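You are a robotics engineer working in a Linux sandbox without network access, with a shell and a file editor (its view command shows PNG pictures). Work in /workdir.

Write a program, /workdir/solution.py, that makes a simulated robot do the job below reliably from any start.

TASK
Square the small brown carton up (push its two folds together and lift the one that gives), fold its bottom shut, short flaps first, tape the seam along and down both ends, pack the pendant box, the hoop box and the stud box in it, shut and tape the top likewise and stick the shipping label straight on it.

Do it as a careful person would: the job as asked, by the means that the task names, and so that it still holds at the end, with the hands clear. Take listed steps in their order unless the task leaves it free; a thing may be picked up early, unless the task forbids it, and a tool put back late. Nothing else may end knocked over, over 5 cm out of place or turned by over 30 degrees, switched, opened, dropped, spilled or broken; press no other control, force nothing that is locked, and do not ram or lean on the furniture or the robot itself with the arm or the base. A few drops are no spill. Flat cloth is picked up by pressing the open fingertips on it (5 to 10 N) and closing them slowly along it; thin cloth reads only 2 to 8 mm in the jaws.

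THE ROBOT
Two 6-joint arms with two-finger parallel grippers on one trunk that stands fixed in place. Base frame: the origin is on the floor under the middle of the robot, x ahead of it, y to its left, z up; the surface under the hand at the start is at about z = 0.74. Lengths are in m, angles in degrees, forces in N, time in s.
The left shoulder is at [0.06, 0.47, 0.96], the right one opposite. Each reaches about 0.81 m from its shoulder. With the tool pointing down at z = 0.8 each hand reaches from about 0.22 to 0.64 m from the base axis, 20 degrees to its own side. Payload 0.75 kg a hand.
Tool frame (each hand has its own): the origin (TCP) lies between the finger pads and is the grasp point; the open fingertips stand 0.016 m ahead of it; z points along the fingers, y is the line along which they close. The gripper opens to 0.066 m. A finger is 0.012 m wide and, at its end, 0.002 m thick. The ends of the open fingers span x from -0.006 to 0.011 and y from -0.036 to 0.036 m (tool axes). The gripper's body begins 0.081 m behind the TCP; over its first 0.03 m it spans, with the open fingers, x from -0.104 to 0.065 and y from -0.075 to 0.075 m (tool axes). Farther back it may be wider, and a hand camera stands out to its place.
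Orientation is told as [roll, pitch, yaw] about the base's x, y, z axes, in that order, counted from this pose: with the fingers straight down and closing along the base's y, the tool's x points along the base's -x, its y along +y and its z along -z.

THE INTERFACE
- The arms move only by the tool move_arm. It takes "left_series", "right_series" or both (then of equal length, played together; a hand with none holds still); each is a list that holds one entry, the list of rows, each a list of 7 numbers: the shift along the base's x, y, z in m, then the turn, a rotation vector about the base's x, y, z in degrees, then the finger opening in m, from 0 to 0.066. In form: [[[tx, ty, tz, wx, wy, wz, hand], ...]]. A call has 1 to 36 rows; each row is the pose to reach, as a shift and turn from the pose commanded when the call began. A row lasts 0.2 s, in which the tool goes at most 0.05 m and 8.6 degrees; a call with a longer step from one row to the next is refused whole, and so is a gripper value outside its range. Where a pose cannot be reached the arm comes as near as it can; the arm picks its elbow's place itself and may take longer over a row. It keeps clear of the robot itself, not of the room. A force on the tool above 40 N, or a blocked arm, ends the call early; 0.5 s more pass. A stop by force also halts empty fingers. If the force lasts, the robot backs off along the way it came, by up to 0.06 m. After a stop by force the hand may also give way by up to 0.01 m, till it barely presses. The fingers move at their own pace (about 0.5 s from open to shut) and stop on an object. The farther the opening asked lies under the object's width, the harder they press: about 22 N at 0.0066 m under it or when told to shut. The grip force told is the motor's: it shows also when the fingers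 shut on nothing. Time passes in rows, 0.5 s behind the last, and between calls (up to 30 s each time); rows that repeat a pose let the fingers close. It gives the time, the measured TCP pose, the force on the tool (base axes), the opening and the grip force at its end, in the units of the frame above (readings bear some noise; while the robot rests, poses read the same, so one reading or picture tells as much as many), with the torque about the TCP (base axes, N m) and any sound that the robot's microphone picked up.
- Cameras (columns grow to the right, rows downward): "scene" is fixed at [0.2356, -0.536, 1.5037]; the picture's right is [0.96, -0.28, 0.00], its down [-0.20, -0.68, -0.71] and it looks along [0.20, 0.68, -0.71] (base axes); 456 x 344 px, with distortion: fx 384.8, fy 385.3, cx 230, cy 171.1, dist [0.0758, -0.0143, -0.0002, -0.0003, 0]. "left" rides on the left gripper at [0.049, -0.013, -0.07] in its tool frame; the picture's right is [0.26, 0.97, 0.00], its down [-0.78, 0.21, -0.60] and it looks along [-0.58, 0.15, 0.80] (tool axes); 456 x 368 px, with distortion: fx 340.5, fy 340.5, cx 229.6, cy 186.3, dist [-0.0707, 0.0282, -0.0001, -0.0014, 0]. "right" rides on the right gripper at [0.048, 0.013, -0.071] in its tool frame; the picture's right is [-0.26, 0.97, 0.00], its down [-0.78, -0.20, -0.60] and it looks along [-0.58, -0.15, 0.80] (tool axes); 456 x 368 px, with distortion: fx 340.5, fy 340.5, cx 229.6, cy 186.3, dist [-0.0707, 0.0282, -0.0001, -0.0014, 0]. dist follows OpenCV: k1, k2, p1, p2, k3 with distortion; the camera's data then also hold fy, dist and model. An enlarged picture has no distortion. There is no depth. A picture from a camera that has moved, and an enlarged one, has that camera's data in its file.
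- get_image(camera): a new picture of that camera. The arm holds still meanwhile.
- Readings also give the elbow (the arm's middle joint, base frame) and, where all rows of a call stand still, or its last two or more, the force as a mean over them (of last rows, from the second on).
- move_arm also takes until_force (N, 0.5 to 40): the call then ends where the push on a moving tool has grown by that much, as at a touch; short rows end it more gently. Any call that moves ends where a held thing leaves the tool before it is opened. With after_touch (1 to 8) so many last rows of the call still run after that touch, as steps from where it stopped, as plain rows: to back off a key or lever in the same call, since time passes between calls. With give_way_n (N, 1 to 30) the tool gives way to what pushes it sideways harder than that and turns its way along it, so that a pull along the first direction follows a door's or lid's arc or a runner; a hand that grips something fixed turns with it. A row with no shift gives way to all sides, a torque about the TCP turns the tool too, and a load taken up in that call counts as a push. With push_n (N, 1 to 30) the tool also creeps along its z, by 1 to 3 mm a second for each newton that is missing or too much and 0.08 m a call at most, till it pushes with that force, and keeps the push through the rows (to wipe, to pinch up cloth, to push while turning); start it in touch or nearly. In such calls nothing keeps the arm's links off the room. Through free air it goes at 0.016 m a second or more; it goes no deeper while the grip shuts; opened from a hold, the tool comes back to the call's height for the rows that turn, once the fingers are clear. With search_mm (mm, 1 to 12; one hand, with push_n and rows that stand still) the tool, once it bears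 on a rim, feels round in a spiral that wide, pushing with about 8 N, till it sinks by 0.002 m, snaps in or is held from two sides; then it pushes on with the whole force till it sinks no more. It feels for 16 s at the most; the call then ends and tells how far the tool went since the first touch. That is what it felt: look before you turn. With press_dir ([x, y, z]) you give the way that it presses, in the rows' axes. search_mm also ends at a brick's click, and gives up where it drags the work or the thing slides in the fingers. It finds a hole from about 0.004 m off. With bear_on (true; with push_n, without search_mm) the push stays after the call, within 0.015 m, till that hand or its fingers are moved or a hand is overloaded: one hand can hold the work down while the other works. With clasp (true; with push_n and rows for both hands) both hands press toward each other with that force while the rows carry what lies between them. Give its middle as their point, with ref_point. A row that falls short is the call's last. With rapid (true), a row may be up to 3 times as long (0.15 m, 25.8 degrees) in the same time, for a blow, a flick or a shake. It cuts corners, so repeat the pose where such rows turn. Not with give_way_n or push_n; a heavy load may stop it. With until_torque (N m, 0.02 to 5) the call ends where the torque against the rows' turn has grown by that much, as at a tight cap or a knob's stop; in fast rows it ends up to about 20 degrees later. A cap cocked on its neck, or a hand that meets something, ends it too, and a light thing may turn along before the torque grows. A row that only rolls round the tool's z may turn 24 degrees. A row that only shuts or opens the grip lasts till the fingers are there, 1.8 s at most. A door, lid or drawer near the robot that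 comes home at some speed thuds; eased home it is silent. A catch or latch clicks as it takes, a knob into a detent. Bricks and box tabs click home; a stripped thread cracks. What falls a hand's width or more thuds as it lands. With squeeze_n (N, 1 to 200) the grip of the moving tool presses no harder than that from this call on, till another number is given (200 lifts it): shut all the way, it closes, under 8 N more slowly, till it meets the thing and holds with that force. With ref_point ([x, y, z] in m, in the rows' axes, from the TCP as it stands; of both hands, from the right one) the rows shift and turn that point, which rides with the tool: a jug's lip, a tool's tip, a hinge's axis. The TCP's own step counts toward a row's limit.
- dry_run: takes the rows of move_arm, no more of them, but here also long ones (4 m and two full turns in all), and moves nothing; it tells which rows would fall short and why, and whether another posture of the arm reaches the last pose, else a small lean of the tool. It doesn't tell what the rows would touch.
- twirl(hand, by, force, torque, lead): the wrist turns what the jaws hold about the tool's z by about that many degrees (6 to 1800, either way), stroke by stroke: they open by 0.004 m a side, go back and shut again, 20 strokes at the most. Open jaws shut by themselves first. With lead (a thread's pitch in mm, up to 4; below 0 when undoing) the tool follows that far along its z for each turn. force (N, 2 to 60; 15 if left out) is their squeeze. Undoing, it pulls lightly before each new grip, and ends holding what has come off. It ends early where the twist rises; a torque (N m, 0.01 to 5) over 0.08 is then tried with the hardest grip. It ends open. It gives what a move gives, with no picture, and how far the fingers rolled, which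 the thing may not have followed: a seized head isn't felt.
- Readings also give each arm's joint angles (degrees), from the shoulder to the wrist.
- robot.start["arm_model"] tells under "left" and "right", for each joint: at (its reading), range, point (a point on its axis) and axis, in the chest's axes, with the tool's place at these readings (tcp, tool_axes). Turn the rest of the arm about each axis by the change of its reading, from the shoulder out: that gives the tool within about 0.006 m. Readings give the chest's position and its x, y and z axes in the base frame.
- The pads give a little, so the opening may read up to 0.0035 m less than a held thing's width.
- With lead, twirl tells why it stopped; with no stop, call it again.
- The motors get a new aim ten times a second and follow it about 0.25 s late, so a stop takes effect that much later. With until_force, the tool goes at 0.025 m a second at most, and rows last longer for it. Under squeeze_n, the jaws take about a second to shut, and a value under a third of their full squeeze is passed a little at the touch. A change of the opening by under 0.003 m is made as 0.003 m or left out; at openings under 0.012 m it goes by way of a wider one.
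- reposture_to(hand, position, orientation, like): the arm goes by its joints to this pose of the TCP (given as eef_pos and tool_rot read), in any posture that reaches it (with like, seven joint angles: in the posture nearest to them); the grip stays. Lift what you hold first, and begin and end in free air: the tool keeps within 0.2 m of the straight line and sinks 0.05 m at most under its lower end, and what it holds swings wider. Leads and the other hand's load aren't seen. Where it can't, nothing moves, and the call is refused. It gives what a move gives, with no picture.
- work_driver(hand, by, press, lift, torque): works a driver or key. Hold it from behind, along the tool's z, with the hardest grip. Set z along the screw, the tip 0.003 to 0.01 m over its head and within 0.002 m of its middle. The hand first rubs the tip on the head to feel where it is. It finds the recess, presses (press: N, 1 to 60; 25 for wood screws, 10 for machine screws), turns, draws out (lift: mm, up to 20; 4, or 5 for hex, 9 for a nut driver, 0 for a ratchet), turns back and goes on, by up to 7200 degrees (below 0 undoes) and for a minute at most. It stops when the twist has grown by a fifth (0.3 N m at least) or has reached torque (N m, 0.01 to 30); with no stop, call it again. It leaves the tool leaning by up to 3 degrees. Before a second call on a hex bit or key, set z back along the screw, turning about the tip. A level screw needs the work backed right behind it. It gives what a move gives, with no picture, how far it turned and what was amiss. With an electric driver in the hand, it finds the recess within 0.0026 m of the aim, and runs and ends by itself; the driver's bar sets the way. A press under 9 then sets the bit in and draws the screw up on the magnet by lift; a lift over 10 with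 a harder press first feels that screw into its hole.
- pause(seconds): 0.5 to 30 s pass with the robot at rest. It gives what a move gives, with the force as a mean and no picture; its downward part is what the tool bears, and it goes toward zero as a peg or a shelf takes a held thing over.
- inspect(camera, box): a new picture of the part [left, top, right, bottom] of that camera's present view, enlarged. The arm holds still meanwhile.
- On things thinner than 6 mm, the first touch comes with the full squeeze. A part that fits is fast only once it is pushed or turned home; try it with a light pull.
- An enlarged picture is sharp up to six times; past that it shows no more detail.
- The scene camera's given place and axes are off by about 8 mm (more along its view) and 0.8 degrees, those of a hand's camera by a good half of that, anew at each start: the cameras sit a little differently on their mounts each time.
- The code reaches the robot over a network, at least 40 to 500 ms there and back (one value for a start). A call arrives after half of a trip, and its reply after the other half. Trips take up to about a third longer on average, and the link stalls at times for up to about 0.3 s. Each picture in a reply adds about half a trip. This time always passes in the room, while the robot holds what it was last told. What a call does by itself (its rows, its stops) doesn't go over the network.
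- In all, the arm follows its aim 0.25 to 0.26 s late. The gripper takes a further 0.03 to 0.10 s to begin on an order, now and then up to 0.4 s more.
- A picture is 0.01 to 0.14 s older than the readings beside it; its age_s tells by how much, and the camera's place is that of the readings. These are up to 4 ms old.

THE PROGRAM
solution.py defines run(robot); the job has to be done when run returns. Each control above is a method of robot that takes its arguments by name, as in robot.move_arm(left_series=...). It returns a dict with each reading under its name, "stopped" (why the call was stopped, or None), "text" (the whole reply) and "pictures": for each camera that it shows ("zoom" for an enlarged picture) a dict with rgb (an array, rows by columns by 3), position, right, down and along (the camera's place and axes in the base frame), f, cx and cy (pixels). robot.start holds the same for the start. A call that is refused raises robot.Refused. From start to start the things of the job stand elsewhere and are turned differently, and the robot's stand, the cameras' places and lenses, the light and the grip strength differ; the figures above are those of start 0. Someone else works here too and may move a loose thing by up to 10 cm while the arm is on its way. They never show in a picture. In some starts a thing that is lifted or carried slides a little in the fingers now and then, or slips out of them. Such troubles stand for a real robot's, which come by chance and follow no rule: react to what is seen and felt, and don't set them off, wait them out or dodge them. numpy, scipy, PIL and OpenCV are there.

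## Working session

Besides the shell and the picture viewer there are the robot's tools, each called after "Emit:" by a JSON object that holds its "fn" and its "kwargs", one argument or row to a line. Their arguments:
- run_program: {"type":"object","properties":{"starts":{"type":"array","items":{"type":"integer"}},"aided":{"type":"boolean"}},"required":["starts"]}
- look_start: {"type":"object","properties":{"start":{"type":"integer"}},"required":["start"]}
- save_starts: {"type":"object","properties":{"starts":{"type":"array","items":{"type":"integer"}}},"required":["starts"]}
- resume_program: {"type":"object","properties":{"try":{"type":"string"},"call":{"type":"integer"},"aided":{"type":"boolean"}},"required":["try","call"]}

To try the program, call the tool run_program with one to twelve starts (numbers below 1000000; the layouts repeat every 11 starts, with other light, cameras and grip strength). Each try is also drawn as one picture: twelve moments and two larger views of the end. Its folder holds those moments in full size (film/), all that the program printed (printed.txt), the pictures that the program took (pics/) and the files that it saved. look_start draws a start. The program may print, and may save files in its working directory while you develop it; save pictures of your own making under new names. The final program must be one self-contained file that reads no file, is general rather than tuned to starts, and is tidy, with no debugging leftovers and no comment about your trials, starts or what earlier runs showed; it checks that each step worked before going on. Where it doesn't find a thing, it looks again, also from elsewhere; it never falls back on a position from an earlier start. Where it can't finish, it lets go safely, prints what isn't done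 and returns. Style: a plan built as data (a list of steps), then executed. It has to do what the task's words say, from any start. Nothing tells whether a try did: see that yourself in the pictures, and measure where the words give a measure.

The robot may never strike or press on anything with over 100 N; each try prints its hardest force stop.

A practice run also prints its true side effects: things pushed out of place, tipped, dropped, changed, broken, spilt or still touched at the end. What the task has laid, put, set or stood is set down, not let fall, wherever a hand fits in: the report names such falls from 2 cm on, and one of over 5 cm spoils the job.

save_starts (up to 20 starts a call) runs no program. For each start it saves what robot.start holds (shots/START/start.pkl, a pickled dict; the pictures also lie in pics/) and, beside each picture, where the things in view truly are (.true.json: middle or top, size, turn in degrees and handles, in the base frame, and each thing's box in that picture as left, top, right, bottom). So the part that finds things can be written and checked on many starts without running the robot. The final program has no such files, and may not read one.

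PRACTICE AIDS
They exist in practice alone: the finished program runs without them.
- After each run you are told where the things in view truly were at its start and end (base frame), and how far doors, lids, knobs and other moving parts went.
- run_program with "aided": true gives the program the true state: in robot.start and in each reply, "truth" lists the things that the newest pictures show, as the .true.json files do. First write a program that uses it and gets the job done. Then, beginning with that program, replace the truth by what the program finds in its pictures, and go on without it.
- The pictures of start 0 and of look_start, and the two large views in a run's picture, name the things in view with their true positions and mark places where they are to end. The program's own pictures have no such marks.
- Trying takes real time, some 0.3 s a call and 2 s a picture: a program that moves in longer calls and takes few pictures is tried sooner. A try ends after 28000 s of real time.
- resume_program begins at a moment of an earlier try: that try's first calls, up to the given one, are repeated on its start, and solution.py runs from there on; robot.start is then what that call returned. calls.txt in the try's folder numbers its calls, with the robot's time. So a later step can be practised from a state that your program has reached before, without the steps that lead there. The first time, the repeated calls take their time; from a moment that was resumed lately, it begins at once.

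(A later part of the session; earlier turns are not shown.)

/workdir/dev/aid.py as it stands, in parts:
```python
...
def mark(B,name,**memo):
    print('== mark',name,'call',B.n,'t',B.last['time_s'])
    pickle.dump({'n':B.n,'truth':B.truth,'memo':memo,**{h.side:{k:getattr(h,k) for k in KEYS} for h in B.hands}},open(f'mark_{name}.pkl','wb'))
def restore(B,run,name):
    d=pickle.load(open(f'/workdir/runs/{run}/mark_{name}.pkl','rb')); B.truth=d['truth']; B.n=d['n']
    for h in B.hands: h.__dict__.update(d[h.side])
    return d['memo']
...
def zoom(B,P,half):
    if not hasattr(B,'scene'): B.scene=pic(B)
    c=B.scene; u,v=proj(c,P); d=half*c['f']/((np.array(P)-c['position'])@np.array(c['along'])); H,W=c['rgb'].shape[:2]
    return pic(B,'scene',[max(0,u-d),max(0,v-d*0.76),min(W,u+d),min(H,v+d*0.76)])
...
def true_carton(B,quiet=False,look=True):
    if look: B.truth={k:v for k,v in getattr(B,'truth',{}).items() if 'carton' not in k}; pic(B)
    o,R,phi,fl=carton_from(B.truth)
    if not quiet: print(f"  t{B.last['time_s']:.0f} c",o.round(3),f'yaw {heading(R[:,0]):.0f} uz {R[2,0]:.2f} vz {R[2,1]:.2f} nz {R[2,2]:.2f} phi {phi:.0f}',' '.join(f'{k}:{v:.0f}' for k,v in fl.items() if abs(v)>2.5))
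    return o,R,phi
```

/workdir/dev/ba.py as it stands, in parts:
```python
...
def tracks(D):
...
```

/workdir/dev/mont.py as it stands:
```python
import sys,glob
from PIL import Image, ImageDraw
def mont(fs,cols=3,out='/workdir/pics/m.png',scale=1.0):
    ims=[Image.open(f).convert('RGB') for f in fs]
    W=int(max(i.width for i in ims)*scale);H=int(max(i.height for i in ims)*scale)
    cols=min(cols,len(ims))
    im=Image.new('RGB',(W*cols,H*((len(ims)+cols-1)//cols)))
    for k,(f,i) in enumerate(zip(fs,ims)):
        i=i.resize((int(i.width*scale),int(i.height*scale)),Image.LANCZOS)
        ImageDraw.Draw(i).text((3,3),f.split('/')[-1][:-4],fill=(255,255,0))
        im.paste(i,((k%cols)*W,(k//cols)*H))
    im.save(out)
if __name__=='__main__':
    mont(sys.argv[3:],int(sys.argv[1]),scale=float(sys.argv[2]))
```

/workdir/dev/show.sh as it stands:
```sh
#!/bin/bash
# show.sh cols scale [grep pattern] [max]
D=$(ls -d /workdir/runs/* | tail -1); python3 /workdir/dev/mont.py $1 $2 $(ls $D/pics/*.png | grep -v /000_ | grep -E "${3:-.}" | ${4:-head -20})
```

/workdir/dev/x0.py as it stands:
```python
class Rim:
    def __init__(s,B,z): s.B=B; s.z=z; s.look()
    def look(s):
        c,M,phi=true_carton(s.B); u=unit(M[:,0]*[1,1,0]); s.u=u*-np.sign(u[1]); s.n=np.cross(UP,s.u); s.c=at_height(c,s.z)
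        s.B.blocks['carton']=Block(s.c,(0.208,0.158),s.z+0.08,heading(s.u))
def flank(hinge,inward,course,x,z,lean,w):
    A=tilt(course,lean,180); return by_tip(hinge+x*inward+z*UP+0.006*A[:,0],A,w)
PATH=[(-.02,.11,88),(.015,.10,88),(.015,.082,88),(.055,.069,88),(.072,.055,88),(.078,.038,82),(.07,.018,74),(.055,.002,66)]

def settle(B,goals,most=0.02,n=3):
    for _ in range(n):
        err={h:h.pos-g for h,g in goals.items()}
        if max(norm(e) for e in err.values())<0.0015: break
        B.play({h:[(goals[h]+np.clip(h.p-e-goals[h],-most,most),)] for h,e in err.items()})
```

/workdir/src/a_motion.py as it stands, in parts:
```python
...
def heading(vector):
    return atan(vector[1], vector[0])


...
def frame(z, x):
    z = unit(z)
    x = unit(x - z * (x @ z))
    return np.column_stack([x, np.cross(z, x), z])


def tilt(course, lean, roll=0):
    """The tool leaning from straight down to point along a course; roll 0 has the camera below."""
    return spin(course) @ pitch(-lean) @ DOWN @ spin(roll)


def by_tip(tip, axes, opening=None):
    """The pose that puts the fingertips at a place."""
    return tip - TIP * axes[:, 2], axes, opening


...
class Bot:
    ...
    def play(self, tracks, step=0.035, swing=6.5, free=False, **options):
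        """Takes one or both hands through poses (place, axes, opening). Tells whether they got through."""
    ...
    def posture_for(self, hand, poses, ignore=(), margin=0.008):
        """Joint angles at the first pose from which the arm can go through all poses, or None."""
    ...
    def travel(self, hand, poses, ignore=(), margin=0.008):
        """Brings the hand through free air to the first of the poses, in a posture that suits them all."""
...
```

Emit:
{"fn": "resume_program", "kwargs": {
  "try": "044_start7",
  "call": 126,
  "aided": true
}}

```text
start 7: the program ran to its end; ended at 211 s after 50 calls; force stops 0; side effects: order carton left bottom is still touched; order carton right bottom is still touched; order carton front bottom is still touched; picture: runs/045_start7/film.png
truly, at the start (base frame, m): pendant box middle [0.26, -0.044, 0.757], turned 0.0 degrees; small brown carton inside top [0.33, 0.275, 0.818], turned -90.0 degrees; hoop box middle [0.549, 0.082, 0.757], turned -180.0 degrees; stud box middle [0.413, -0.146, 0.757], turned 34.0 degrees; shipping label middle [0.563, -0.05, 0.815], turned -90.0 degrees; small brown carton right wall middle [0.37, 0.1, 0.744], turned to 2.0 degrees (shut 90.0, open 0.0); small brown carton left wall middle [0.37, 0.3, 0.748], turned to 2.0 degrees (shut 90.0, open 0.0); small brown carton back wall middle [0.37, 0.125, 0.751], turned to 178.0 degrees (shut 90.0, open 0.0); small brown carton right bottom flap middle [0.29, 0.1, 0.744], turned to -0.0 degrees (shut 90.0, open 0.0); small brown carton left top flap middle [0.45, 0.3, 0.748], turned to 0.0 degrees (shut 90.0, open 0.0); small brown carton front top flap middle [0.454, 0.275, 0.742], turned to 0.0 degrees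 (shut 90.0, open 0.0); small brown carton back bottom flap middle [0.286, 0.125, 0.751], turned to 0.0 degrees (shut 90.0, open 0.0); small brown carton right top flap middle [0.45, 0.1, 0.744], turned to -0.0 degrees (shut 90.0, open 0.0); small brown carton left bottom flap middle [0.29, 0.3, 0.748], turned to 0.0 degrees (shut 90.0, open 0.0); small brown carton back top flap middle [0.454, 0.125, 0.751], turned to 0.0 degrees (shut 90.0, open 0.0); small brown carton front bottom flap middle [0.286, 0.275, 0.742], turned to 0.0 degrees (shut 90.0, open 0.0)
truly, at the end (base frame, m): small brown carton middle [0.286, 0.037, 0.857], turned -106.0 degrees; hoop box middle [0.549, 0.082, 0.757], turned -180.0 degrees; shipping label middle [0.563, -0.05, 0.815], turned -90.0 degrees; small brown carton left bottom flap middle [0.374, 0.075, 0.902], turned to 87.0 degrees (shut 90.0, open 0.0); small brown carton front bottom flap middle [0.289, 0.036, 0.941], turned to 6.8 degrees (shut 90.0, open 0.0); small brown carton back bottom flap middle [0.431, -0.01, 0.944], turned to -0.0 degrees (shut 90.0, open 0.0); small brown carton right bottom flap middle [0.339, -0.057, 0.925], turned to 50.1 degrees (shut 90.0, open 0.0); small brown carton back wall middle [0.432, -0.011, 0.86], turned to 92.5 degrees (shut 90.0, open 0.0); small brown carton left wall middle [0.387, 0.111, 0.859], turned to 87.5 degrees (shut 90.0, open 0.0); small brown carton right wall middle [0.331, -0.085, 0.859], turned to 87.5 degrees (shut 90.0, open 0.0); small brown carton back top flap middle [0.425, -0.009, 0.777], turned to 13.0 degrees (shut 90.0, open 0.0); small brown carton left top flap middle [0.388, 0.11, 0.779], turned to 1.7 degrees (shut 90.0, open 0.0); small brown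 carton front top flap middle [0.275, 0.041, 0.776], turned to -20.9 degrees (shut 90.0, open 0.0); small brown carton right top flap middle [0.333, -0.085, 0.779], turned to -0.6 degrees (shut 90.0, open 0.0); label feeder middle [0.601, -0.05, 0.777], turned -90.0 degrees; black fan pendant middle [0.505, -0.315, 0.77], turned -90.0 degrees
truly, parts that move: small brown carton right wall turns from 90 (shut) to 0 (open) degrees: 2 at the start, 2 to 91.5 on the way, 87.5 at the end; small brown carton left wall turns from 90 (shut) to 0 (open) degrees: 2 at the start, 2 to 91.5 on the way, 87.5 at the end; small brown carton back wall turns from 90 (shut) to 0 (open) degrees: 178 at the start, 88.5 to 178 on the way, 92.5 at the end; small brown carton right bottom flap turns from 90 (shut) to 0 (open) degrees: -0 at the start, -0 to 94.3 on the way, 50.1 at the end; small brown carton left top flap turns from 90 (shut) to 0 (open) degrees: 0 at the start, 0 to 1.7 on the way, 1.7 at the end; small brown carton front top flap turns from 90 (shut) to 0 (open) degrees: 0 at the start, -20.9 to 2.9 on the way, -20.9 at the end; small brown carton back bottom flap turns from 90 (shut) to 0 (open) degrees: 0 at the start, 0 to 0 on the way, -0 at the end; small brown carton right top flap turns from 90 (shut) to 0 (open) degrees: -0 at the start, -0.6 to -0 on the way, -0.6 at the end
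[ 1 -1  5] w 0.0660 r [ 0.317 -0.04   0.921] lag [1 3 8] F [ 0 -1 -2] w 0.0400
  t184 c [0.331 0.023 0.861] yaw -105 uz -0.00 vz -1.00 nz -0.00 phi 87 lB:81 rB:85
l [0.374 0.019 0.93 ] lag [10  6  5] F [-8 13  1] w 0.0660 r [ 0.317 -0.04   0.921] lag [2 3 8] F [ 1  1 -1] w 0.0400
  t185 c [0.331 0.022 0.861] yaw -105 uz -0.00 vz -1.00 nz -0.00 phi 87 lB:82 rB:85
l [0.374 0.019 0.926] lag [9 5 4] F [3 0 4] w 0.0660 r [ 0.317 -0.04   0.921] lag [2 3 8] F [ 0  0 -2] w 0.0400
  t186 c [0.331 0.022 0.861] yaw -105 uz -0.00 vz -1.00 nz -0.00 phi 87 lB:87 rB:85
l [0.361 0.012 0.923] lag [10  5  9] F [ 2 -3  3] w 0.0660
l [0.361 0.011 0.923] lag [10  4  9] F [-2  4  1] w 0.0660 r [ 0.287 -0.137  1.007] lag [-2  1  3] F [ 4  6 -3] w 0.0400
  t193 c [0.319 0.014 0.861] yaw -105 uz -0.00 vz -1.00 nz -0.00 phi 87 ft:3 lB:90 rB:50
== mark held call 157 t 192.6
r [0.201 0.001 1.015] lag [ 0  1 -9] F [ 1 -9  1] w 0.0000 [ 96.499  22.074 105.899  83.177 -78.132 128.446]
r [ 0.236 -0.011  1.014] lag [ 1 -2  0] F [-1 10 -2] w 0.0000
(0.015, 0.082, 88) l [0.361 0.011 0.923] lag [10  4  9] F [0 3 2] w 0.0660 r [ 0.236 -0.008  0.995] lag [ 1  1 -1] F [-1  2  4] w 0.0000
  t202 c [0.319 0.014 0.861] yaw -105 uz -0.00 vz -1.00 nz -0.00 phi 87 ft:3 lB:90 rB:50
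(0.055, 0.069, 88) l [0.362 0.012 0.923] lag [11  4  9] F [0 3 2] w 0.0658 r [ 0.264 -0.011  0.992] lag [-11   8   9] F [-7  1  9] w 0.0000
  t204 c [0.332 0.015 0.861] yaw -105 uz -0.00 vz -1.00 nz -0.00 phi 87 bt:7 fB:7 ft:-6 lB:90 rB:50
(0.072, 0.055, 88) l [0.363 0.013 0.923] lag [12  6  9] F [ 4 -2  3] w 0.0658 r [ 0.275 -0.012  0.991] lag [-15  11  22] F [-8  0 16] w 0.0000
  t206 c [0.344 0.013 0.86 ] yaw -106 uz -0.00 vz -1.00 nz -0.01 phi 87 bt:14 fB:7 ft:-10 lB:89 rB:50
(0.078, 0.038, 82) l [0.365 0.014 0.923] lag [14  7  9] F [ 3 -1  3] w 0.0655 r [ 0.285 -0.013  0.99 ] lag [-12  12  37] F [-9 -9 17] w 0.0000
  t207 c [0.352 0.012 0.859] yaw -106 uz 0.00 vz -1.00 nz -0.01 phi 87 bt:19 fB:7 ft:-13 lB:89 rB:50
(0.07, 0.018, 74) l [0.366 0.015 0.922] lag [15  8  9] F [ 5 -3  5] w 0.0650 r [ 0.288 -0.011  0.989] lag [-3 11 54] F [-10 -15  27] w 0.0000
  t209 c [0.354 0.014 0.858] yaw -106 uz 0.00 vz -1.00 nz -0.01 phi 87 bt:19 fB:7 ft:-14 lB:89 rB:50
(0.055, 0.002, 66) l [0.368 0.016 0.923] lag [17  9  9] F [ 5 -2  5] w 0.0655 r [ 0.289 -0.01   0.987] lag [12  8 65] F [ -5 -14  34] w 0.0000
  t210 c [0.359 0.013 0.859] yaw -106 uz -0.00 vz -1.00 nz 0.02 phi 88 bt:13 fB:7 ft:-21 lB:87 rB:50
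== mark A call 176 t 210.2
```

```bash
cd /workdir; head -32 runs/045_start7/printed.txt | cut -c1-170; dev/show.sh 3 1.0 zoom
```

```text
  t166 c [0.331 0.023 0.861] yaw -105 uz -0.00 vz -1.00 nz -0.00 phi 87 lB:76 rB:84
l [0.351 0.086 0.924] lag [ 3 -2  9] F [0 3 0] w 0.0400 r [ 0.313 -0.042  0.921] lag [0 1 6] F [3 4 0] w 0.0400
  t168 c [0.331 0.023 0.861] yaw -105 uz -0.00 vz -1.00 nz -0.00 phi 87 lB:80 rB:84
l [0.348 0.09  0.916] lag [ 0 -2  7] F [ 5 -4  0] w 0.0400 r [ 0.316 -0.042  0.917] lag [0 2 5] F [ 0 -2 -4] w 0.0400
  t171 c [0.331 0.023 0.861] yaw -105 uz -0.00 vz -1.00 nz -0.00 phi 87 lB:91 rB:88
l [0.361 0.135 1.029] lag [1 1 4] F [-1 -1 -4] w 0.0400 r [ 0.316 -0.041  0.918] lag [1 2 6] F [-2 -1 -2] w 0.0400
  t174 c [0.331 0.023 0.861] yaw -105 uz -0.00 vz -1.00 nz -0.00 phi 87 lB:50 rB:88
l [0.367 0.032 1.029] lag [-4 -4  0] F [-4  6 -1] w 0.0660 [ 54.416  42.624  30.154   0.    107.221  39.774]
l [0.367 0.038 0.961] lag [-4  2 -8] F [ 2 -4 -1] w 0.0660
l [0.371 0.032 0.953] lag [ 2 -1  4] F [ 0 -1  3] w 0.0660 r [ 0.316 -0.04   0.92 ] lag [1 3 7] F [ 1  0 -2] w 0.0400
  t182 c [0.331 0.023 0.861] yaw -105 uz -0.00 vz -1.00 nz -0.00 phi 87 lB:54 rB:86
l [0.372 0.027 0.93 ] lag [5 1 5] F [ 1 -1  5] w 0.0660 r [ 0.317 -0.04   0.921] lag [1 3 8] F [ 0 -1 -2] w 0.0400
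  t184 c [0.331 0.023 0.861] yaw -105 uz -0.00 vz -1.00 nz -0.00 phi 87 lB:81 rB:85
l [0.374 0.019 0.93 ] lag [10  6  5] F [-8 13  1] w 0.0660 r [ 0.317 -0.04   0.921] lag [2 3 8] F [ 1  1 -1] w 0.0400
  t185 c [0.331 0.022 0.861] yaw -105 uz -0.00 vz -1.00 nz -0.00 phi 87 lB:82 rB:85
l [0.374 0.019 0.926] lag [9 5 4] F [3 0 4] w 0.0660 r [ 0.317 -0.04   0.921] lag [2 3 8] F [ 0  0 -2] w 0.0400
  t186 c [0.331 0.022 0.861] yaw -105 uz -0.00 vz -1.00 nz -0.00 phi 87 lB:87 rB:85
l [0.361 0.012 0.923] lag [10  5  9] F [ 2 -3  3] w 0.0660
l [0.361 0.011 0.923] lag [10  4  9] F [-2  4  1] w 0.0660 r [ 0.287 -0.137  1.007] lag [-2  1  3] F [ 4  6 -3] w 0.0400
  t193 c [0.319 0.014 0.861] yaw -105 uz -0.00 vz -1.00 nz -0.00 phi 87 ft:3 lB:90 rB:50
== mark held call 157 t 192.6
r [0.201 0.001 1.015] lag [ 0  1 -9] F [ 1 -9  1] w 0.0000 [ 96.499  22.074 105.899  83.177 -78.132 128.446]
r [ 0.236 -0.011  1.014] lag [ 1 -2  0] F [-1 10 -2] w 0.0000
(0.015, 0.082, 88) l [0.361 0.011 0.923] lag [10  4  9] F [0 3 2] w 0.0660 r [ 0.236 -0.008  0.995] lag [ 1  1 -1] F [-1  2  4] w 0.0000
  t202 c [0.319 0.014 0.861] yaw -105 uz -0.00 vz -1.00 nz -0.00 phi 87 ft:3 lB:90 rB:50
(0.055, 0.069, 88) l [0.362 0.012 0.923] lag [11  4  9] F [0 3 2] w 0.0658 r [ 0.264 -0.011  0.992] lag [-11   8   9] F [-7  1  9] w 0.0000
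  t204 c [0.332 0.015 0.861] yaw -105 uz -0.00 vz -1.00 nz -0.00 phi 87 bt:7 fB:7 ft:-6 lB:90 rB:50
(0.072, 0.055, 88) l [0.363 0.013 0.923] lag [12  6  9] F [ 4 -2  3] w 0.0658 r [ 0.275 -0.012  0.991] lag [-15  11  22] F [-8  0 16] w 0.0000
  t206 c [0.344 0.013 0.86 ] yaw -106 uz -0.00 vz -1.00 nz -0.01 phi 87 bt:14 fB:7 ft:-10 lB:89 rB:50
(0.078, 0.038, 82) l [0.365 0.014 0.923] lag [14  7  9] F [ 3 -1  3] w 0.0655 r [ 0.285 -0.013  0.99 ] lag [-12  12  37] F [-9 -9 17] w 0.0000
  t207 c [0.352 0.012 0.859] yaw -106 uz 0.00 vz -1.00 nz -0.01 phi 87 bt:19 fB:7 ft:-13 lB:89 rB:50
(0.07, 0.018, 74) l [0.366 0.015 0.922] lag [15  8  9] F [ 5 -3  5] w 0.0650 r [ 0.288 -0.011  0.989] lag [-3 11 54] F [-10 -15  27] w 0.0000
```

View /workdir/pics/m.png

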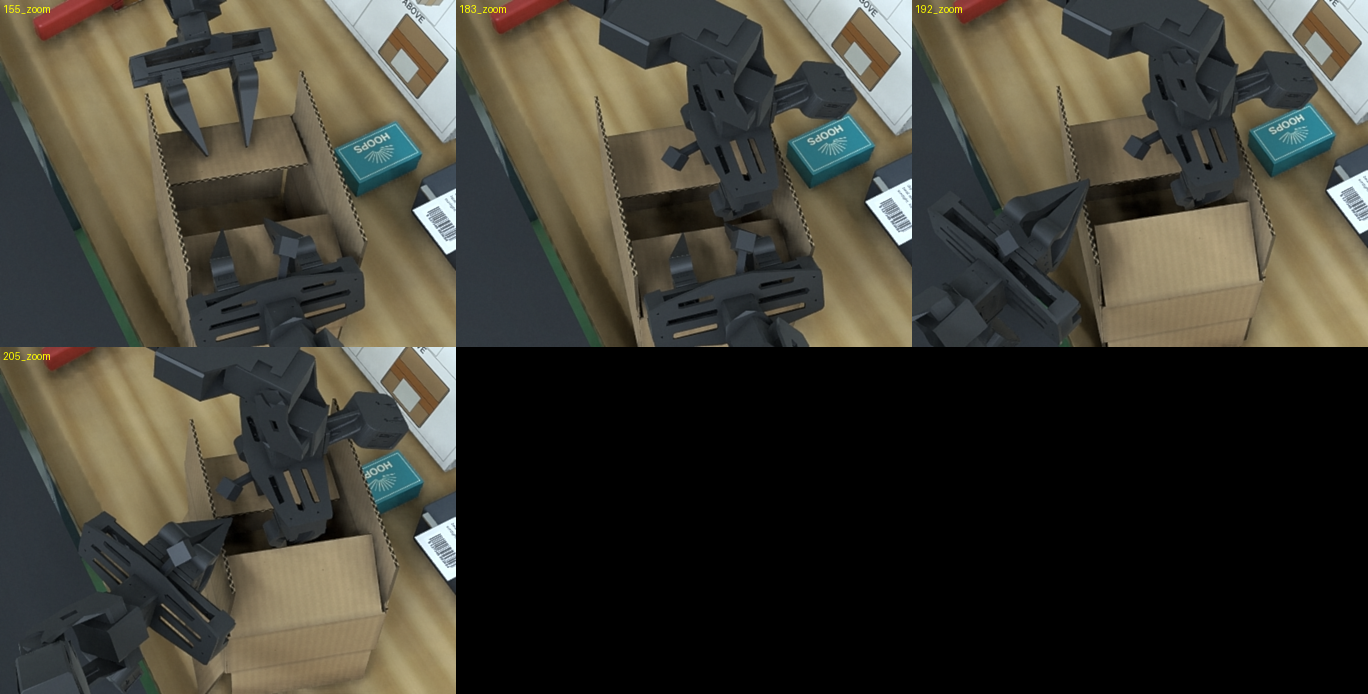

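```bash
cd /workdir
cat > dev/x.py <<'EOF'
exec(open('/workdir/dev/x0.py').read())
def run(robot):
    B=Bot(robot); L,R=B.hands; restore(B,'044_start7','short')
    K=Rim(B,0.9035)
    F=lambda h,*a: flank(K.c+h.sign*-0.102*K.u,h.sign*K.u,heading(h.sign*K.u),*a,0.04)
    B.play({h:[F(h,0.045,-0.002,60)] for h in B.hands},step=0.006,swing=3)
    settle(B,{h:h.p for h in B.hands})
    B.go(L,F(L,0.045,0.025,66),F(L,0.03,0.05,70),step=0.012); B.fly(L,F(L,0.0,0.11,70)); K.look()
    def V(a,up=0,side=0.03): 
        A=frame(-UP+0.1*K.n,-K.n); return by_tip(K.c-0.067*K.u+arc(90-a,K.u,0.067)+side*K.n+(up+0.002)*UP,A,OPEN)
    T=[V(50,0.06),V(50,0.012),V(50),V(60),V(75),V(91)]
    B.travel(L,T,ignore=['carton']); print(L,L.q)
    B.fly(L,T[1]); print(L); settle(B,{L:L.p}); L.p=T[1][0]; print(L)
    B.go(L,*T[2:],step=0.005); print(L,R); true_carton(B)
    B.go(R,F(R,0.04,0.02,66),F(R,0.0,0.05,70),step=0.012); B.fly(R,F(R,-0.05,0.09,75)); print(L,R); K.look()
    mark(B,'held')
    G=[flank(K.c-0.077*K.n+0.004*UP+0.035*K.u,K.n,heading(K.n)+35,*a,0.0) for a in PATH]
    B.travel(R,G,ignore=['carton']); print(R,R.q)
    B.fly(R,G[1]); print(R); zoom(B,K.c+0.03*UP,0.22)
    for k in range(2,len(PATH)):
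        B.go(R,G[k],step=0.008,swing=3); print(PATH[k],L,R); true_carton(B)
        if R.lag[2]>0.03: break
    zoom(B,K.c+0.03*UP,0.22)
    mark(B,'A')
EOF
```

```text
(no output)
```

Emit:
{"fn": "resume_program", "kwargs": {
  "try": "044_start7",
  "call": 126,
  "aided": true
}}

```text
start 7: the program ran to its end; ended at 209 s after 41 calls; force stops 0; side effects: order carton left bottom is still touched; order carton front bottom is still touched; picture: runs/046_start7/film.png
truly, at the start (base frame, m): pendant box middle [0.26, -0.044, 0.757], turned 0.0 degrees; small brown carton inside top [0.33, 0.275, 0.818], turned -90.0 degrees; hoop box middle [0.549, 0.082, 0.757], turned -180.0 degrees; stud box middle [0.413, -0.146, 0.757], turned 34.0 degrees; shipping label middle [0.563, -0.05, 0.815], turned -90.0 degrees; small brown carton right wall middle [0.37, 0.1, 0.744], turned to 2.0 degrees (shut 90.0, open 0.0); small brown carton left wall middle [0.37, 0.3, 0.748], turned to 2.0 degrees (shut 90.0, open 0.0); small brown carton back wall middle [0.37, 0.125, 0.751], turned to 178.0 degrees (shut 90.0, open 0.0); small brown carton right bottom flap middle [0.29, 0.1, 0.744], turned to -0.0 degrees (shut 90.0, open 0.0); small brown carton left top flap middle [0.45, 0.3, 0.748], turned to 0.0 degrees (shut 90.0, open 0.0); small brown carton front top flap middle [0.454, 0.275, 0.742], turned to 0.0 degrees (shut 90.0, open 0.0); small brown carton back bottom flap middle [0.286, 0.125, 0.751], turned to 0.0 degrees (shut 90.0, open 0.0); small brown carton right top flap middle [0.45, 0.1, 0.744], turned to -0.0 degrees (shut 90.0, open 0.0); small brown carton left bottom flap middle [0.29, 0.3, 0.748], turned to 0.0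 degrees (shut 90.0, open 0.0); small brown carton back top flap middle [0.454, 0.125, 0.751], turned to 0.0 degrees (shut 90.0, open 0.0); small brown carton front bottom flap middle [0.286, 0.275, 0.742], turned to 0.0 degrees (shut 90.0, open 0.0)
truly, at the end (base frame, m): small brown carton middle [0.242, 0.054, 0.861], turned -109.0 degrees; small brown carton inside top [0.314, 0.029, 0.901], turned -109.0 degrees; hoop box middle [0.549, 0.082, 0.757], turned -180.0 degrees; shipping label middle [0.563, -0.05, 0.815], turned -90.0 degrees; small brown carton right bottom flap middle [0.293, -0.035, 0.904], turned to 88.0 degrees (shut 90.0, open 0.0); small brown carton back bottom flap middle [0.384, -0.002, 0.945], turned to -0.0 degrees (shut 90.0, open 0.0); small brown carton front bottom flap middle [0.276, 0.042, 0.917], turned to 73.7 degrees (shut 90.0, open 0.0); small brown carton left bottom flap middle [0.333, 0.086, 0.902], turned to 91.6 degrees (shut 90.0, open 0.0); small brown carton back wall middle [0.385, -0.002, 0.861], turned to 92.3 degrees (shut 90.0, open 0.0); small brown carton right wall middle [0.279, -0.07, 0.861], turned to 87.7 degrees (shut 90.0, open 0.0); small brown carton left wall middle [0.347, 0.122, 0.861], turned to 87.7 degrees (shut 90.0, open 0.0); small brown carton back top flap middle [0.386, -0.003, 0.778], turned to -1.8 degrees (shut 90.0, open 0.0); small brown carton left top flap middle [0.347, 0.122, 0.781], turned to 0.0 degrees (shut 90.0, open 0.0); small brown carton right top flap middle [0.279, -0.07, 0.781], turned to -0.0 degrees (shut 90.0, open 0.0); label feeder middle [0.601, -0.05, 0.777], turned -90.0 degrees; black fan pendant middle [0.505, -0.315, 0.77], turned -90.0 degrees
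truly, parts that move: small brown carton right wall turns from 90 (shut) to 0 (open) degrees: 2 at the start, 2 to 87.7 on the way, 87.7 at the end; small brown carton left wall turns from 90 (shut) to 0 (open) degrees: 2 at the start, 2 to 87.7 on the way, 87.7 at the end; small brown carton back wall turns from 90 (shut) to 0 (open) degrees: 178 at the start, 92.3 to 178 on the way, 92.3 at the end; small brown carton right bottom flap turns from 90 (shut) to 0 (open) degrees: -0 at the start, -0 to 95.7 on the way, 88 at the end; small brown carton left top flap turns from 90 (shut) to 0 (open) degrees: 0 at the start, 0 to 0 on the way, 0 at the end; small brown carton front top flap turns from 90 (shut) to 0 (open) degrees: 0 at the start, 0 to 7.8 on the way, 7.8 at the end; small brown carton back bottom flap turns from 90 (shut) to 0 (open) degrees: 0 at the start, 0 to 0 on the way, -0 at the end; small brown carton right top flap turns from 90 (shut) to 0 (open) degrees: -0 at the start, -0 to -0 on the way, -0 at the end
  t166 c [0.331 0.023 0.861] yaw -105 uz -0.00 vz -1.00 nz -0.00 phi 87 lB:76 rB:84
  t174 c [0.331 0.023 0.861] yaw -105 uz -0.00 vz -1.00 nz -0.00 phi 87 lB:51 rB:90
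l [0.356 0.028 1.021] lag [-6 -3 -4] F [-8 12 -4] w 0.0660 [56.874 35.525 44.17  -3.848 96.049 41.569]
l [0.361 0.029 0.974] lag [-1 -2 -2] F [  7 -11   1] w 0.0660
l [0.362 0.031 0.972] lag [ 0  0 -4] F [ 3 -6  2] w 0.0660
l [0.362 0.018 0.924] lag [4 2 3] F [1 0 5] w 0.0660 r [ 0.31  -0.043  0.916] lag [-3  2  6] F [3 3 1] w 0.0400
  t187 c [0.331 0.023 0.861] yaw -105 uz -0.00 vz -1.00 nz -0.00 phi 87 lB:90 rB:90
l [0.363 0.018 0.923] lag [4 2 3] F [-2  2  4] w 0.0658 r [ 0.283 -0.136  1.006] lag [-5  1  2] F [ 5  4 -1] w 0.0400
  t190 c [0.331 0.023 0.861] yaw -105 uz -0.00 vz -1.00 nz -0.00 phi 87 lB:90 rB:85
== mark held call 147 t 190.4
r [0.216 0.011 1.019] lag [ 3  3 -5] F [ 0 -9  1] w 0.0000 [ 94.745  23.066 104.196  82.113 -76.524 127.925]
r [ 0.248 -0.002  1.014] lag [ 1 -1  0] F [ 0 10 -3] w 0.0000
(0.015, 0.082, 88) l [0.363 0.018 0.922] lag [4 2 2] F [0 1 5] w 0.0655 r [0.247 0.    0.995] lag [ 0  1 -1] F [0 3 4] w 0.0000
  t200 c [0.331 0.023 0.861] yaw -105 uz -0.00 vz -1.00 nz -0.00 phi 87 lB:91 rB:86
(0.055, 0.069, 88) l [0.363 0.018 0.922] lag [5 3 2] F [1 1 5] w 0.0658 r [ 0.28  -0.007  0.988] lag [-5  4  5] F [-4  1  7] w 0.0000
  t202 c [0.331 0.023 0.861] yaw -105 uz -0.00 vz -1.00 nz -0.00 phi 87 fB:21 lB:91 rB:86
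(0.072, 0.055, 88) l [0.363 0.018 0.922] lag [5 3 2] F [1 1 5] w 0.0658 r [ 0.3   -0.013  0.977] lag [-2  2  8] F [-1  0  8] w 0.0000
  t204 c [0.332 0.023 0.861] yaw -105 uz -0.00 vz -1.00 nz -0.00 phi 87 fB:39 lB:91 rB:86
(0.078, 0.038, 82) l [0.363 0.019 0.922] lag [5 3 2] F [0 2 4] w 0.0658 r [ 0.31  -0.015  0.968] lag [ 1  1 14] F [-4 -8  4] w 0.0000
  t205 c [0.331 0.023 0.861] yaw -105 uz -0.00 vz -1.00 nz -0.00 phi 87 fB:49 lB:91 rB:86
(0.07, 0.018, 74) l [0.362 0.019 0.922] lag [4 3 1] F [0 2 4] w 0.0658 r [ 0.312 -0.013  0.958] lag [ 9  1 22] F [ 2 -3  6] w 0.0000
  t207 c [0.329 0.025 0.861] yaw -105 uz -0.00 vz -1.00 nz -0.00 phi 87 fB:57 lB:91 rB:86
(0.055, 0.002, 66) l [0.358 0.016 0.922] lag [0 1 1] F [-2  0  5] w 0.0660 r [ 0.3   -0.012  0.939] lag [11 -2 17] F [ 3 -5  4] w 0.0000
  t208 c [0.313 0.026 0.861] yaw -109 uz 0.00 vz -1.00 nz 0.00 phi 88 fB:74 ft:8 lB:92 rB:88
== mark A call 167 t 208.1
```

```bash
cd /workdir
cat >> dev/x0.py <<'EOF'
def edge(hinge,inward,course,a,lean,w,up=0,back=0,s=0.018):
    A=tilt(course,lean,180); at=hinge+arc(90-a,inward,0.076)+up*UP-back*inward
    return by_tip(at+(0.006+0.123*s)*A[:,0]+s*A[:,2],A,w)
def track(B,tracks,most=0.015,gain=0.8,say=None,**o):
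    fix={h:np.zeros(3) for h in tracks}
    for k in range(max(map(len,tracks.values()))):
        B.play({h:[(t[k][0]+fix[h],*t[k][1:])] for h,t in tracks.items()},**o)
        for h,t in tracks.items(): fix[h]=np.clip(fix[h]-gain*(h.pos-t[k][0]),-most,most)
        if say: print(k,*[f'{h.side[0]} err {np.round(1000*(h.pos-t[k][0]))} F {np.round(h.force)}' for h,t in tracks.items()]); true_carton(B)
EOF
cat > dev/x.py <<'EOF'
exec(open('/workdir/dev/x0.py').read())
def run(robot):
    B=Bot(robot); L,R=B.hands; restore(B,'046_start7','held')
    K=Rim(B,0.9035)
    E=lambda a,lean,*k: edge(K.c-0.077*K.n+0.004*UP+0.02*K.u,K.n,heading(K.n)+30,a,lean,0,*k)
    G=[E(0,88,0.03,0.04),E(0,88,0.02,0.01),E(0,88,0.003,0.01),E(22,88,-0.004),E(42,88,-0.005),E(58,82,-0.003),E(75,73),E(92,64),E(92,64)]
    B.travel(R,G,ignore=['carton']); B.fly(R,G[1]); B.go(R,*G[2:5],step=0.008); print(R); true_carton(B)
    track(B,{R:G[5:6]},step=0.008,say=1)
    B.fly(L,(L.p+0.105*UP,)); print(L); true_carton(B)
    track(B,{R:G[5:]},step=0.008,swing=3,say=1)
    K.look()
    def V(a,off=0.007,up=0):
        A=frame(-UP+0.25*K.n,-K.n); return by_tip(K.c+0.077*K.n+(0.004+up)*UP+arc(90-a,-K.n,0.055)+arc(180-a,-K.n,off)-0.04*K.u,A,OPEN)
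    T=[V(0,0.035,0.04),V(0,0.035),V(0,0.016),V(20,0.008),V(40),V(60,0.005),V(78,0.003),V(93,0.002),V(93,0.002)]
    print(B.posture_for(L,T,['carton']))
    B.fly(L,T[0]); B.fly(L,T[1]); print(L,L.q)
    track(B,{L:T[2:]},step=0.008,say=1,most=0.008)
    zoom(B,K.c+0.03*UP,0.22)
    B.go(L,V(70),V(50),V(35),V(35,0.01,0.05),step=0.015); true_carton(B)
    B.go(R,E(70,73),E(50,80),E(35,85),E(35,85,0.02),step=0.015); B.fly(R,E(35,85,0.04,0.08)); B.fly(L,(L.p+[0,0.2,0],));  true_carton(B)
    zoom(B,K.c+0.03*UP,0.22)
    mark(B,'tent')
EOF
```

```text
(no output)
```

Emit:
{"fn": "resume_program", "kwargs": {
  "try": "046_start7",
  "call": 147,
  "aided": true
}}

```text
start 7: the program crashed; ended at 211 s after 21 calls; force stops 0; side effects: order carton front bottom is still touched; picture: runs/047_start7/film.png
truly, at the start (base frame, m): pendant box middle [0.26, -0.044, 0.757], turned 0.0 degrees; small brown carton inside top [0.33, 0.275, 0.818], turned -90.0 degrees; hoop box middle [0.549, 0.082, 0.757], turned -180.0 degrees; stud box middle [0.413, -0.146, 0.757], turned 34.0 degrees; shipping label middle [0.563, -0.05, 0.815], turned -90.0 degrees; small brown carton right wall middle [0.37, 0.1, 0.744], turned to 2.0 degrees (shut 90.0, open 0.0); small brown carton left wall middle [0.37, 0.3, 0.748], turned to 2.0 degrees (shut 90.0, open 0.0); small brown carton back wall middle [0.37, 0.125, 0.751], turned to 178.0 degrees (shut 90.0, open 0.0); small brown carton right bottom flap middle [0.29, 0.1, 0.744], turned to -0.0 degrees (shut 90.0, open 0.0); small brown carton left top flap middle [0.45, 0.3, 0.748], turned to 0.0 degrees (shut 90.0, open 0.0); small brown carton front top flap middle [0.454, 0.275, 0.742], turned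 to 0.0 degrees (shut 90.0, open 0.0); small brown carton back bottom flap middle [0.286, 0.125, 0.751], turned to 0.0 degrees (shut 90.0, open 0.0); small brown carton right top flap middle [0.45, 0.1, 0.744], turned to -0.0 degrees (shut 90.0, open 0.0); small brown carton left bottom flap middle [0.29, 0.3, 0.748], turned to 0.0 degrees (shut 90.0, open 0.0); small brown carton back top flap middle [0.454, 0.125, 0.751], turned to 0.0 degrees (shut 90.0, open 0.0); small brown carton front bottom flap middle [0.286, 0.275, 0.742], turned to 0.0 degrees (shut 90.0, open 0.0)
truly, at the end (base frame, m): small brown carton middle [0.265, 0.037, 0.861], turned -104.0 degrees; small brown carton inside top [0.339, 0.018, 0.901], turned -104.0 degrees; hoop box middle [0.549, 0.082, 0.757], turned -180.0 degrees; shipping label middle [0.563, -0.05, 0.815], turned -90.0 degrees; small brown carton front bottom flap middle [0.302, 0.028, 0.907], turned to 90.3 degrees (shut 90.0, open 0.0); small brown carton right bottom flap middle [0.324, -0.047, 0.903], turned to 90.0 degrees (shut 90.0, open 0.0); small brown carton left bottom flap middle [0.353, 0.077, 0.903], turned to 90.0 degrees (shut 90.0, open 0.0); small brown carton back bottom flap middle [0.413, -0.007, 0.945], turned to -1.4 degrees (shut 90.0, open 0.0); small brown carton back wall middle [0.412, -0.007, 0.861], turned to 92.5 degrees (shut 90.0, open 0.0); small brown carton right wall middle [0.314, -0.084, 0.861], turned to 87.5 degrees (shut 90.0, open 0.0); small brown carton left wall middle [0.364, 0.114, 0.861], turned to 87.5 degrees (shut 90.0, open 0.0); small brown carton back top flap middle [0.409, -0.006, 0.778], turned to 4.7 degrees (shut 90.0, open 0.0); small brown carton front top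 flap middle [0.262, 0.038, 0.778], turned to -4.9 degrees (shut 90.0, open 0.0); small brown carton right top flap middle [0.313, -0.084, 0.781], turned to -1.2 degrees (shut 90.0, open 0.0); small brown carton left top flap middle [0.364, 0.113, 0.781], turned to 1.1 degrees (shut 90.0, open 0.0); label feeder middle [0.601, -0.05, 0.777], turned -90.0 degrees
truly, parts that move: small brown carton right wall turns from 90 (shut) to 0 (open) degrees: 2 at the start, 2 to 87.5 on the way, 87.5 at the end; small brown carton left wall turns from 90 (shut) to 0 (open) degrees: 2 at the start, 2 to 87.5 on the way, 87.5 at the end; small brown carton back wall turns from 90 (shut) to 0 (open) degrees: 178 at the start, 92.5 to 178 on the way, 92.5 at the end; small brown carton right bottom flap turns from 90 (shut) to 0 (open) degrees: -0 at the start, -0 to 95.7 on the way, 90 at the end; small brown carton left top flap turns from 90 (shut) to 0 (open) degrees: 0 at the start, 0 to 3.2 on the way, 1.1 at the end; small brown carton front top flap turns from 90 (shut) to 0 (open) degrees: 0 at the start, -19.6 to 1.2 on the way, -4.9 at the end; small brown carton back bottom flap turns from 90 (shut) to 0 (open) degrees: 0 at the start, -1.4 to 0 on the way, -1.4 at the end; small brown carton right top flap turns from 90 (shut) to 0 (open) degrees: -0 at the start, -1.3 to -0 on the way, -1.2 at the end
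  t190 c [0.331 0.023 0.861] yaw -105 uz -0.00 vz -1.00 nz -0.00 phi 87 lB:90 rB:85
r [0.284 0.021 0.988] lag [-18  10  21] F [-8 -2 14] w 0.0000
  t202 c [0.337 0.027 0.861] yaw -105 uz -0.00 vz -1.00 nz -0.00 phi 87 bt:3 fB:18 lB:91 rB:84
0 r err [-23.  12.  33.] F [-13.  -8.  14.]
  t203 c [0.339 0.028 0.861] yaw -105 uz 0.00 vz -1.00 nz -0.00 phi 87 bt:3 fB:23 ft:-3 lB:91 rB:76
l [0.36  0.015 1.026] lag [ 2 -1  1] F [-8 10 -5] w 0.0660
  t205 c [0.349 0.025 0.861] yaw -105 uz 0.00 vz -1.00 nz -0.00 phi 87 bt:10 fB:23 ft:-8 lB:91 rB:77
0 r err [-12.   8.  32.] F [-4. -2. 13.]
  t206 c [0.349 0.025 0.861] yaw -105 uz 0.00 vz -1.00 nz -0.00 phi 87 bt:10 fB:24 ft:-8 lB:91 rB:77
1 r err [ 0.  9. 45.] F [-11.  -8.  33.]
  t208 c [0.366 0.025 0.858] yaw -104 uz 0.00 vz -1.00 nz -0.00 phi 87 bt:20 fB:27 ft:-20 lB:90 lt:3 rB:78
2 r err [12. -4. 26.] F [1. 2. 4.]
  t209 c [0.339 0.015 0.861] yaw -104 uz -0.00 vz -1.00 nz -0.00 phi 88 bt:5 fB:88 ft:-6 lB:90 rB:90
3 r err [ 12. -11.   5.] F [ 0. -9. 11.]
  t211 c [0.338 0.015 0.861] yaw -104 uz -0.00 vz -1.00 nz -0.00 phi 88 bt:5 fB:90 ft:-5 lB:90 rB:90
  t211 c [0.338 0.015 0.861] yaw -104 uz -0.00 vz -1.00 nz -0.00 phi 88 bt:5 fB:90 ft:-5 lB:90 rB:90
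None
Traceback (most recent call last):
  File "<string>", line 16, in run
  File "/workdir/src/a_motion.py", line 296, in fly
    return self.play({hand: poses}, free=True, **options)
           ~~~~~~~~~^^^^^^^^^^^^^^^^^^^^^^^^^^^^^^^^^^^^^
  File "/workdir/src/a_motion.py", line 257, in play
    rows = {h: self.rows(h, poses) for h, poses in zip(hands, dense)}
               ~~~~~~~~~^^^^^^^^^^
  File "/workdir/src/a_motion.py", line 281, in rows
    raise Failed(f'the {hand.side} hand cannot reach {np.round(poses[len(path)][0], 3)}')
<run_path>.Failed: the left hand cannot reach [0.453 0.027 1.018]
```

```bash
cd /workdir
cat > dev/x.py <<'EOF'
exec(open('/workdir/dev/x0.py').read())
def run(robot):
    B=Bot(robot); L,R=B.hands; restore(B,'046_start7','held')
    K=Rim(B,0.9035); c=pic(B,'left'); print(L.rot)
    B.go(L,(L.p-0.007*UP+0.003*K.u,),step=0.003); print(L); K.look(); pic(B,'left')
    E=lambda a,lean,*k: edge(K.c-0.077*K.n+0.004*UP+0.02*K.u,K.n,heading(K.n)+30,a,lean,0,*k)
    G=[E(0,88,0.03,0.04),E(0,88,0.02,0.01),E(0,88,0.003,0.01),E(22,88,-0.004),E(42,88,-0.005),E(58,82,-0.003),E(75,73),E(92,64),E(92,64)]
    B.travel(R,G,ignore=['carton']); B.fly(R,G[1]); B.go(R,*G[2:5],step=0.008); print(R); true_carton(B)
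    if R.lag[2]>0.016: return
    track(B,{R:G[5:6]},step=0.008,say=1)
    B.fly(L,(L.p+0.105*UP,)); print(L); true_carton(B)
    track(B,{R:G[5:]},step=0.008,swing=3,say=1)
    K.look(); mark(B,'A')
    def V(a,off=0.007,up=0):
        A=frame(-UP+0.5*K.n,-K.n); return by_tip(K.c+0.077*K.n+(0.004+up)*UP+arc(90-a,-K.n,np.interp(a,[0,40],[0.06,0.055]))+arc(180-a,-K.n,off)-0.045*K.u,A,OPEN)
    T=[V(0,0.04,0.03),V(0,0.04),V(0,0.025),V(20,0.012),V(40),V(60,0.005),V(78,0.003),V(93,0.002),V(93,0.002)]
    print(B.posture_for(L,T,['carton']))
    B.fly(L,T[0]); B.fly(L,T[1]); print(L,L.q)
    track(B,{L:T[2:]},step=0.008,say=1,most=0.008)
    zoom(B,K.c+0.03*UP,0.22)
    B.go(L,V(70),V(50),V(35),V(35,0.01,0.05),step=0.015); true_carton(B)
    B.go(R,E(70,73),E(50,80),E(35,85),E(35,85,0.02),step=0.015); B.fly(R,E(35,85,0.04,0.08)); B.fly(L,(L.p+[0,0.2,0],));  true_carton(B)
    zoom(B,K.c+0.03*UP,0.22)
    mark(B,'tent')
EOF
```

```text
(no output)
```

Emit:
{"fn": "resume_program", "kwargs": {
  "try": "046_start7",
  "call": 147,
  "aided": true
}}

```text
start 7: the program ran to its end; ended at 204 s after 12 calls; force stops 0; side effects: order carton left bottom is still touched; order carton right bottom is still touched; order carton front bottom is still touched; picture: runs/048_start7/film.png
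truly, at the start (base frame, m): pendant box middle [0.26, -0.044, 0.757], turned 0.0 degrees; small brown carton inside top [0.33, 0.275, 0.818], turned -90.0 degrees; hoop box middle [0.549, 0.082, 0.757], turned -180.0 degrees; stud box middle [0.413, -0.146, 0.757], turned 34.0 degrees; shipping label middle [0.563, -0.05, 0.815], turned -90.0 degrees; small brown carton right wall middle [0.37, 0.1, 0.744], turned to 2.0 degrees (shut 90.0, open 0.0); small brown carton left wall middle [0.37, 0.3, 0.748], turned to 2.0 degrees (shut 90.0, open 0.0); small brown carton back wall middle [0.37, 0.125, 0.751], turned to 178.0 degrees (shut 90.0, open 0.0); small brown carton right bottom flap middle [0.29, 0.1, 0.744], turned to -0.0 degrees (shut 90.0, open 0.0); small brown carton left top flap middle [0.45, 0.3, 0.748], turned to 0.0 degrees (shut 90.0, open 0.0); small brown carton front top flap middle [0.454, 0.275, 0.742], turned to 0.0 degrees (shut 90.0, open 0.0); small brown carton back bottom flap middle [0.286, 0.125, 0.751], turned to 0.0 degrees (shut 90.0, open 0.0); small brown carton right top flap middle [0.45, 0.1, 0.744], turned to -0.0 degrees (shut 90.0, open 0.0); small brown carton left bottom flap middle [0.29, 0.3, 0.748], turned to 0.0 degrees (shut 90.0, open 0.0); small brown carton back top flap middle [0.454, 0.125, 0.751], turned to 0.0 degrees (shut 90.0, open 0.0); small brown carton front bottom flap middle [0.286, 0.275, 0.742], turned to 0.0 degrees (shut 90.0, open 0.0)
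truly, at the end (base frame, m): small brown carton middle [0.266, 0.048, 0.861], turned -104.0 degrees; small brown carton inside top [0.34, 0.029, 0.901], turned -104.0 degrees; hoop box middle [0.549, 0.082, 0.757], turned -180.0 degrees; shipping label middle [0.563, -0.05, 0.815], turned -90.0 degrees; small brown carton front bottom flap middle [0.275, 0.046, 0.944], turned to 14.8 degrees (shut 90.0, open 0.0); small brown carton left bottom flap middle [0.354, 0.088, 0.9], turned to 94.9 degrees (shut 90.0, open 0.0); small brown carton back bottom flap middle [0.413, 0.004, 0.945], turned to -0.0 degrees (shut 90.0, open 0.0); small brown carton right bottom flap middle [0.325, -0.036, 0.904], turned to 88.6 degrees (shut 90.0, open 0.0); small brown carton back wall middle [0.413, 0.004, 0.861], turned to 92.6 degrees (shut 90.0, open 0.0); small brown carton right wall middle [0.314, -0.073, 0.861], turned to 87.4 degrees (shut 90.0, open 0.0); small brown carton back top flap middle [0.411, 0.004, 0.778], turned to 3.1 degrees (shut 90.0, open 0.0); small brown carton left top flap middle [0.365, 0.125, 0.781], turned to 0.0 degrees (shut 90.0, open 0.0); small brown carton front top flap middle [0.264, 0.049, 0.778], turned to -3.2 degrees (shut 90.0, open 0.0); small brown carton right top flap middle [0.314, -0.073, 0.781], turned to -0.0 degrees (shut 90.0, open 0.0); label feeder middle [0.601, -0.05, 0.777], turned -90.0 degrees; black fan pendant middle [0.505, -0.315, 0.77], turned -90.0 degrees
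truly, parts that move: small brown carton right wall turns from 90 (shut) to 0 (open) degrees: 2 at the start, 2 to 87.4 on the way, 87.4 at the end; small brown carton left wall turns from 90 (shut) to 0 (open) degrees: 2 at the start, 2 to 87.4 on the way, 87.4 at the end; small brown carton back wall turns from 90 (shut) to 0 (open) degrees: 178 at the start, 92.6 to 178 on the way, 92.6 at the end; small brown carton right bottom flap turns from 90 (shut) to 0 (open) degrees: -0 at the start, -0 to 88.6 on the way, 88.6 at the end; small brown carton left top flap turns from 90 (shut) to 0 (open) degrees: 0 at the start, 0 to 0 on the way, 0 at the end; small brown carton front top flap turns from 90 (shut) to 0 (open) degrees: 0 at the start, -3.2 to 1.2 on the way, -3.2 at the end; small brown carton back bottom flap turns from 90 (shut) to 0 (open) degrees: 0 at the start, 0 to 0 on the way, -0 at the end; small brown carton right top flap turns from 90 (shut) to 0 (open) degrees: -0 at the start, -0 to -0 on the way, -0 at the end
  t190 c [0.331 0.023 0.861] yaw -105 uz -0.00 vz -1.00 nz -0.00 phi 87 lB:90 rB:85
[[-0.964  0.246  0.103]
 [ 0.245  0.969 -0.028]
 [-0.107 -0.002 -0.994]]
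l [0.363 0.017 0.92 ] lag [6 4 7] F [0 2 7] w 0.0655
  t192 c [0.332 0.022 0.861] yaw -105 uz -0.00 vz -1.00 nz -0.00 phi 87 lB:94 rB:88
r [0.285 0.021 0.989] lag [-19  11  22] F [-10  -5  15] w 0.0000
  t204 c [0.339 0.026 0.861] yaw -104 uz -0.00 vz -1.00 nz -0.00 phi 87 bt:3 fB:15 ft:-3 lB:95 rB:89
```

```bash
cd /workdir; dev/show.sh 2 1.2 'left|zoom'
```

```text
(no output)
```

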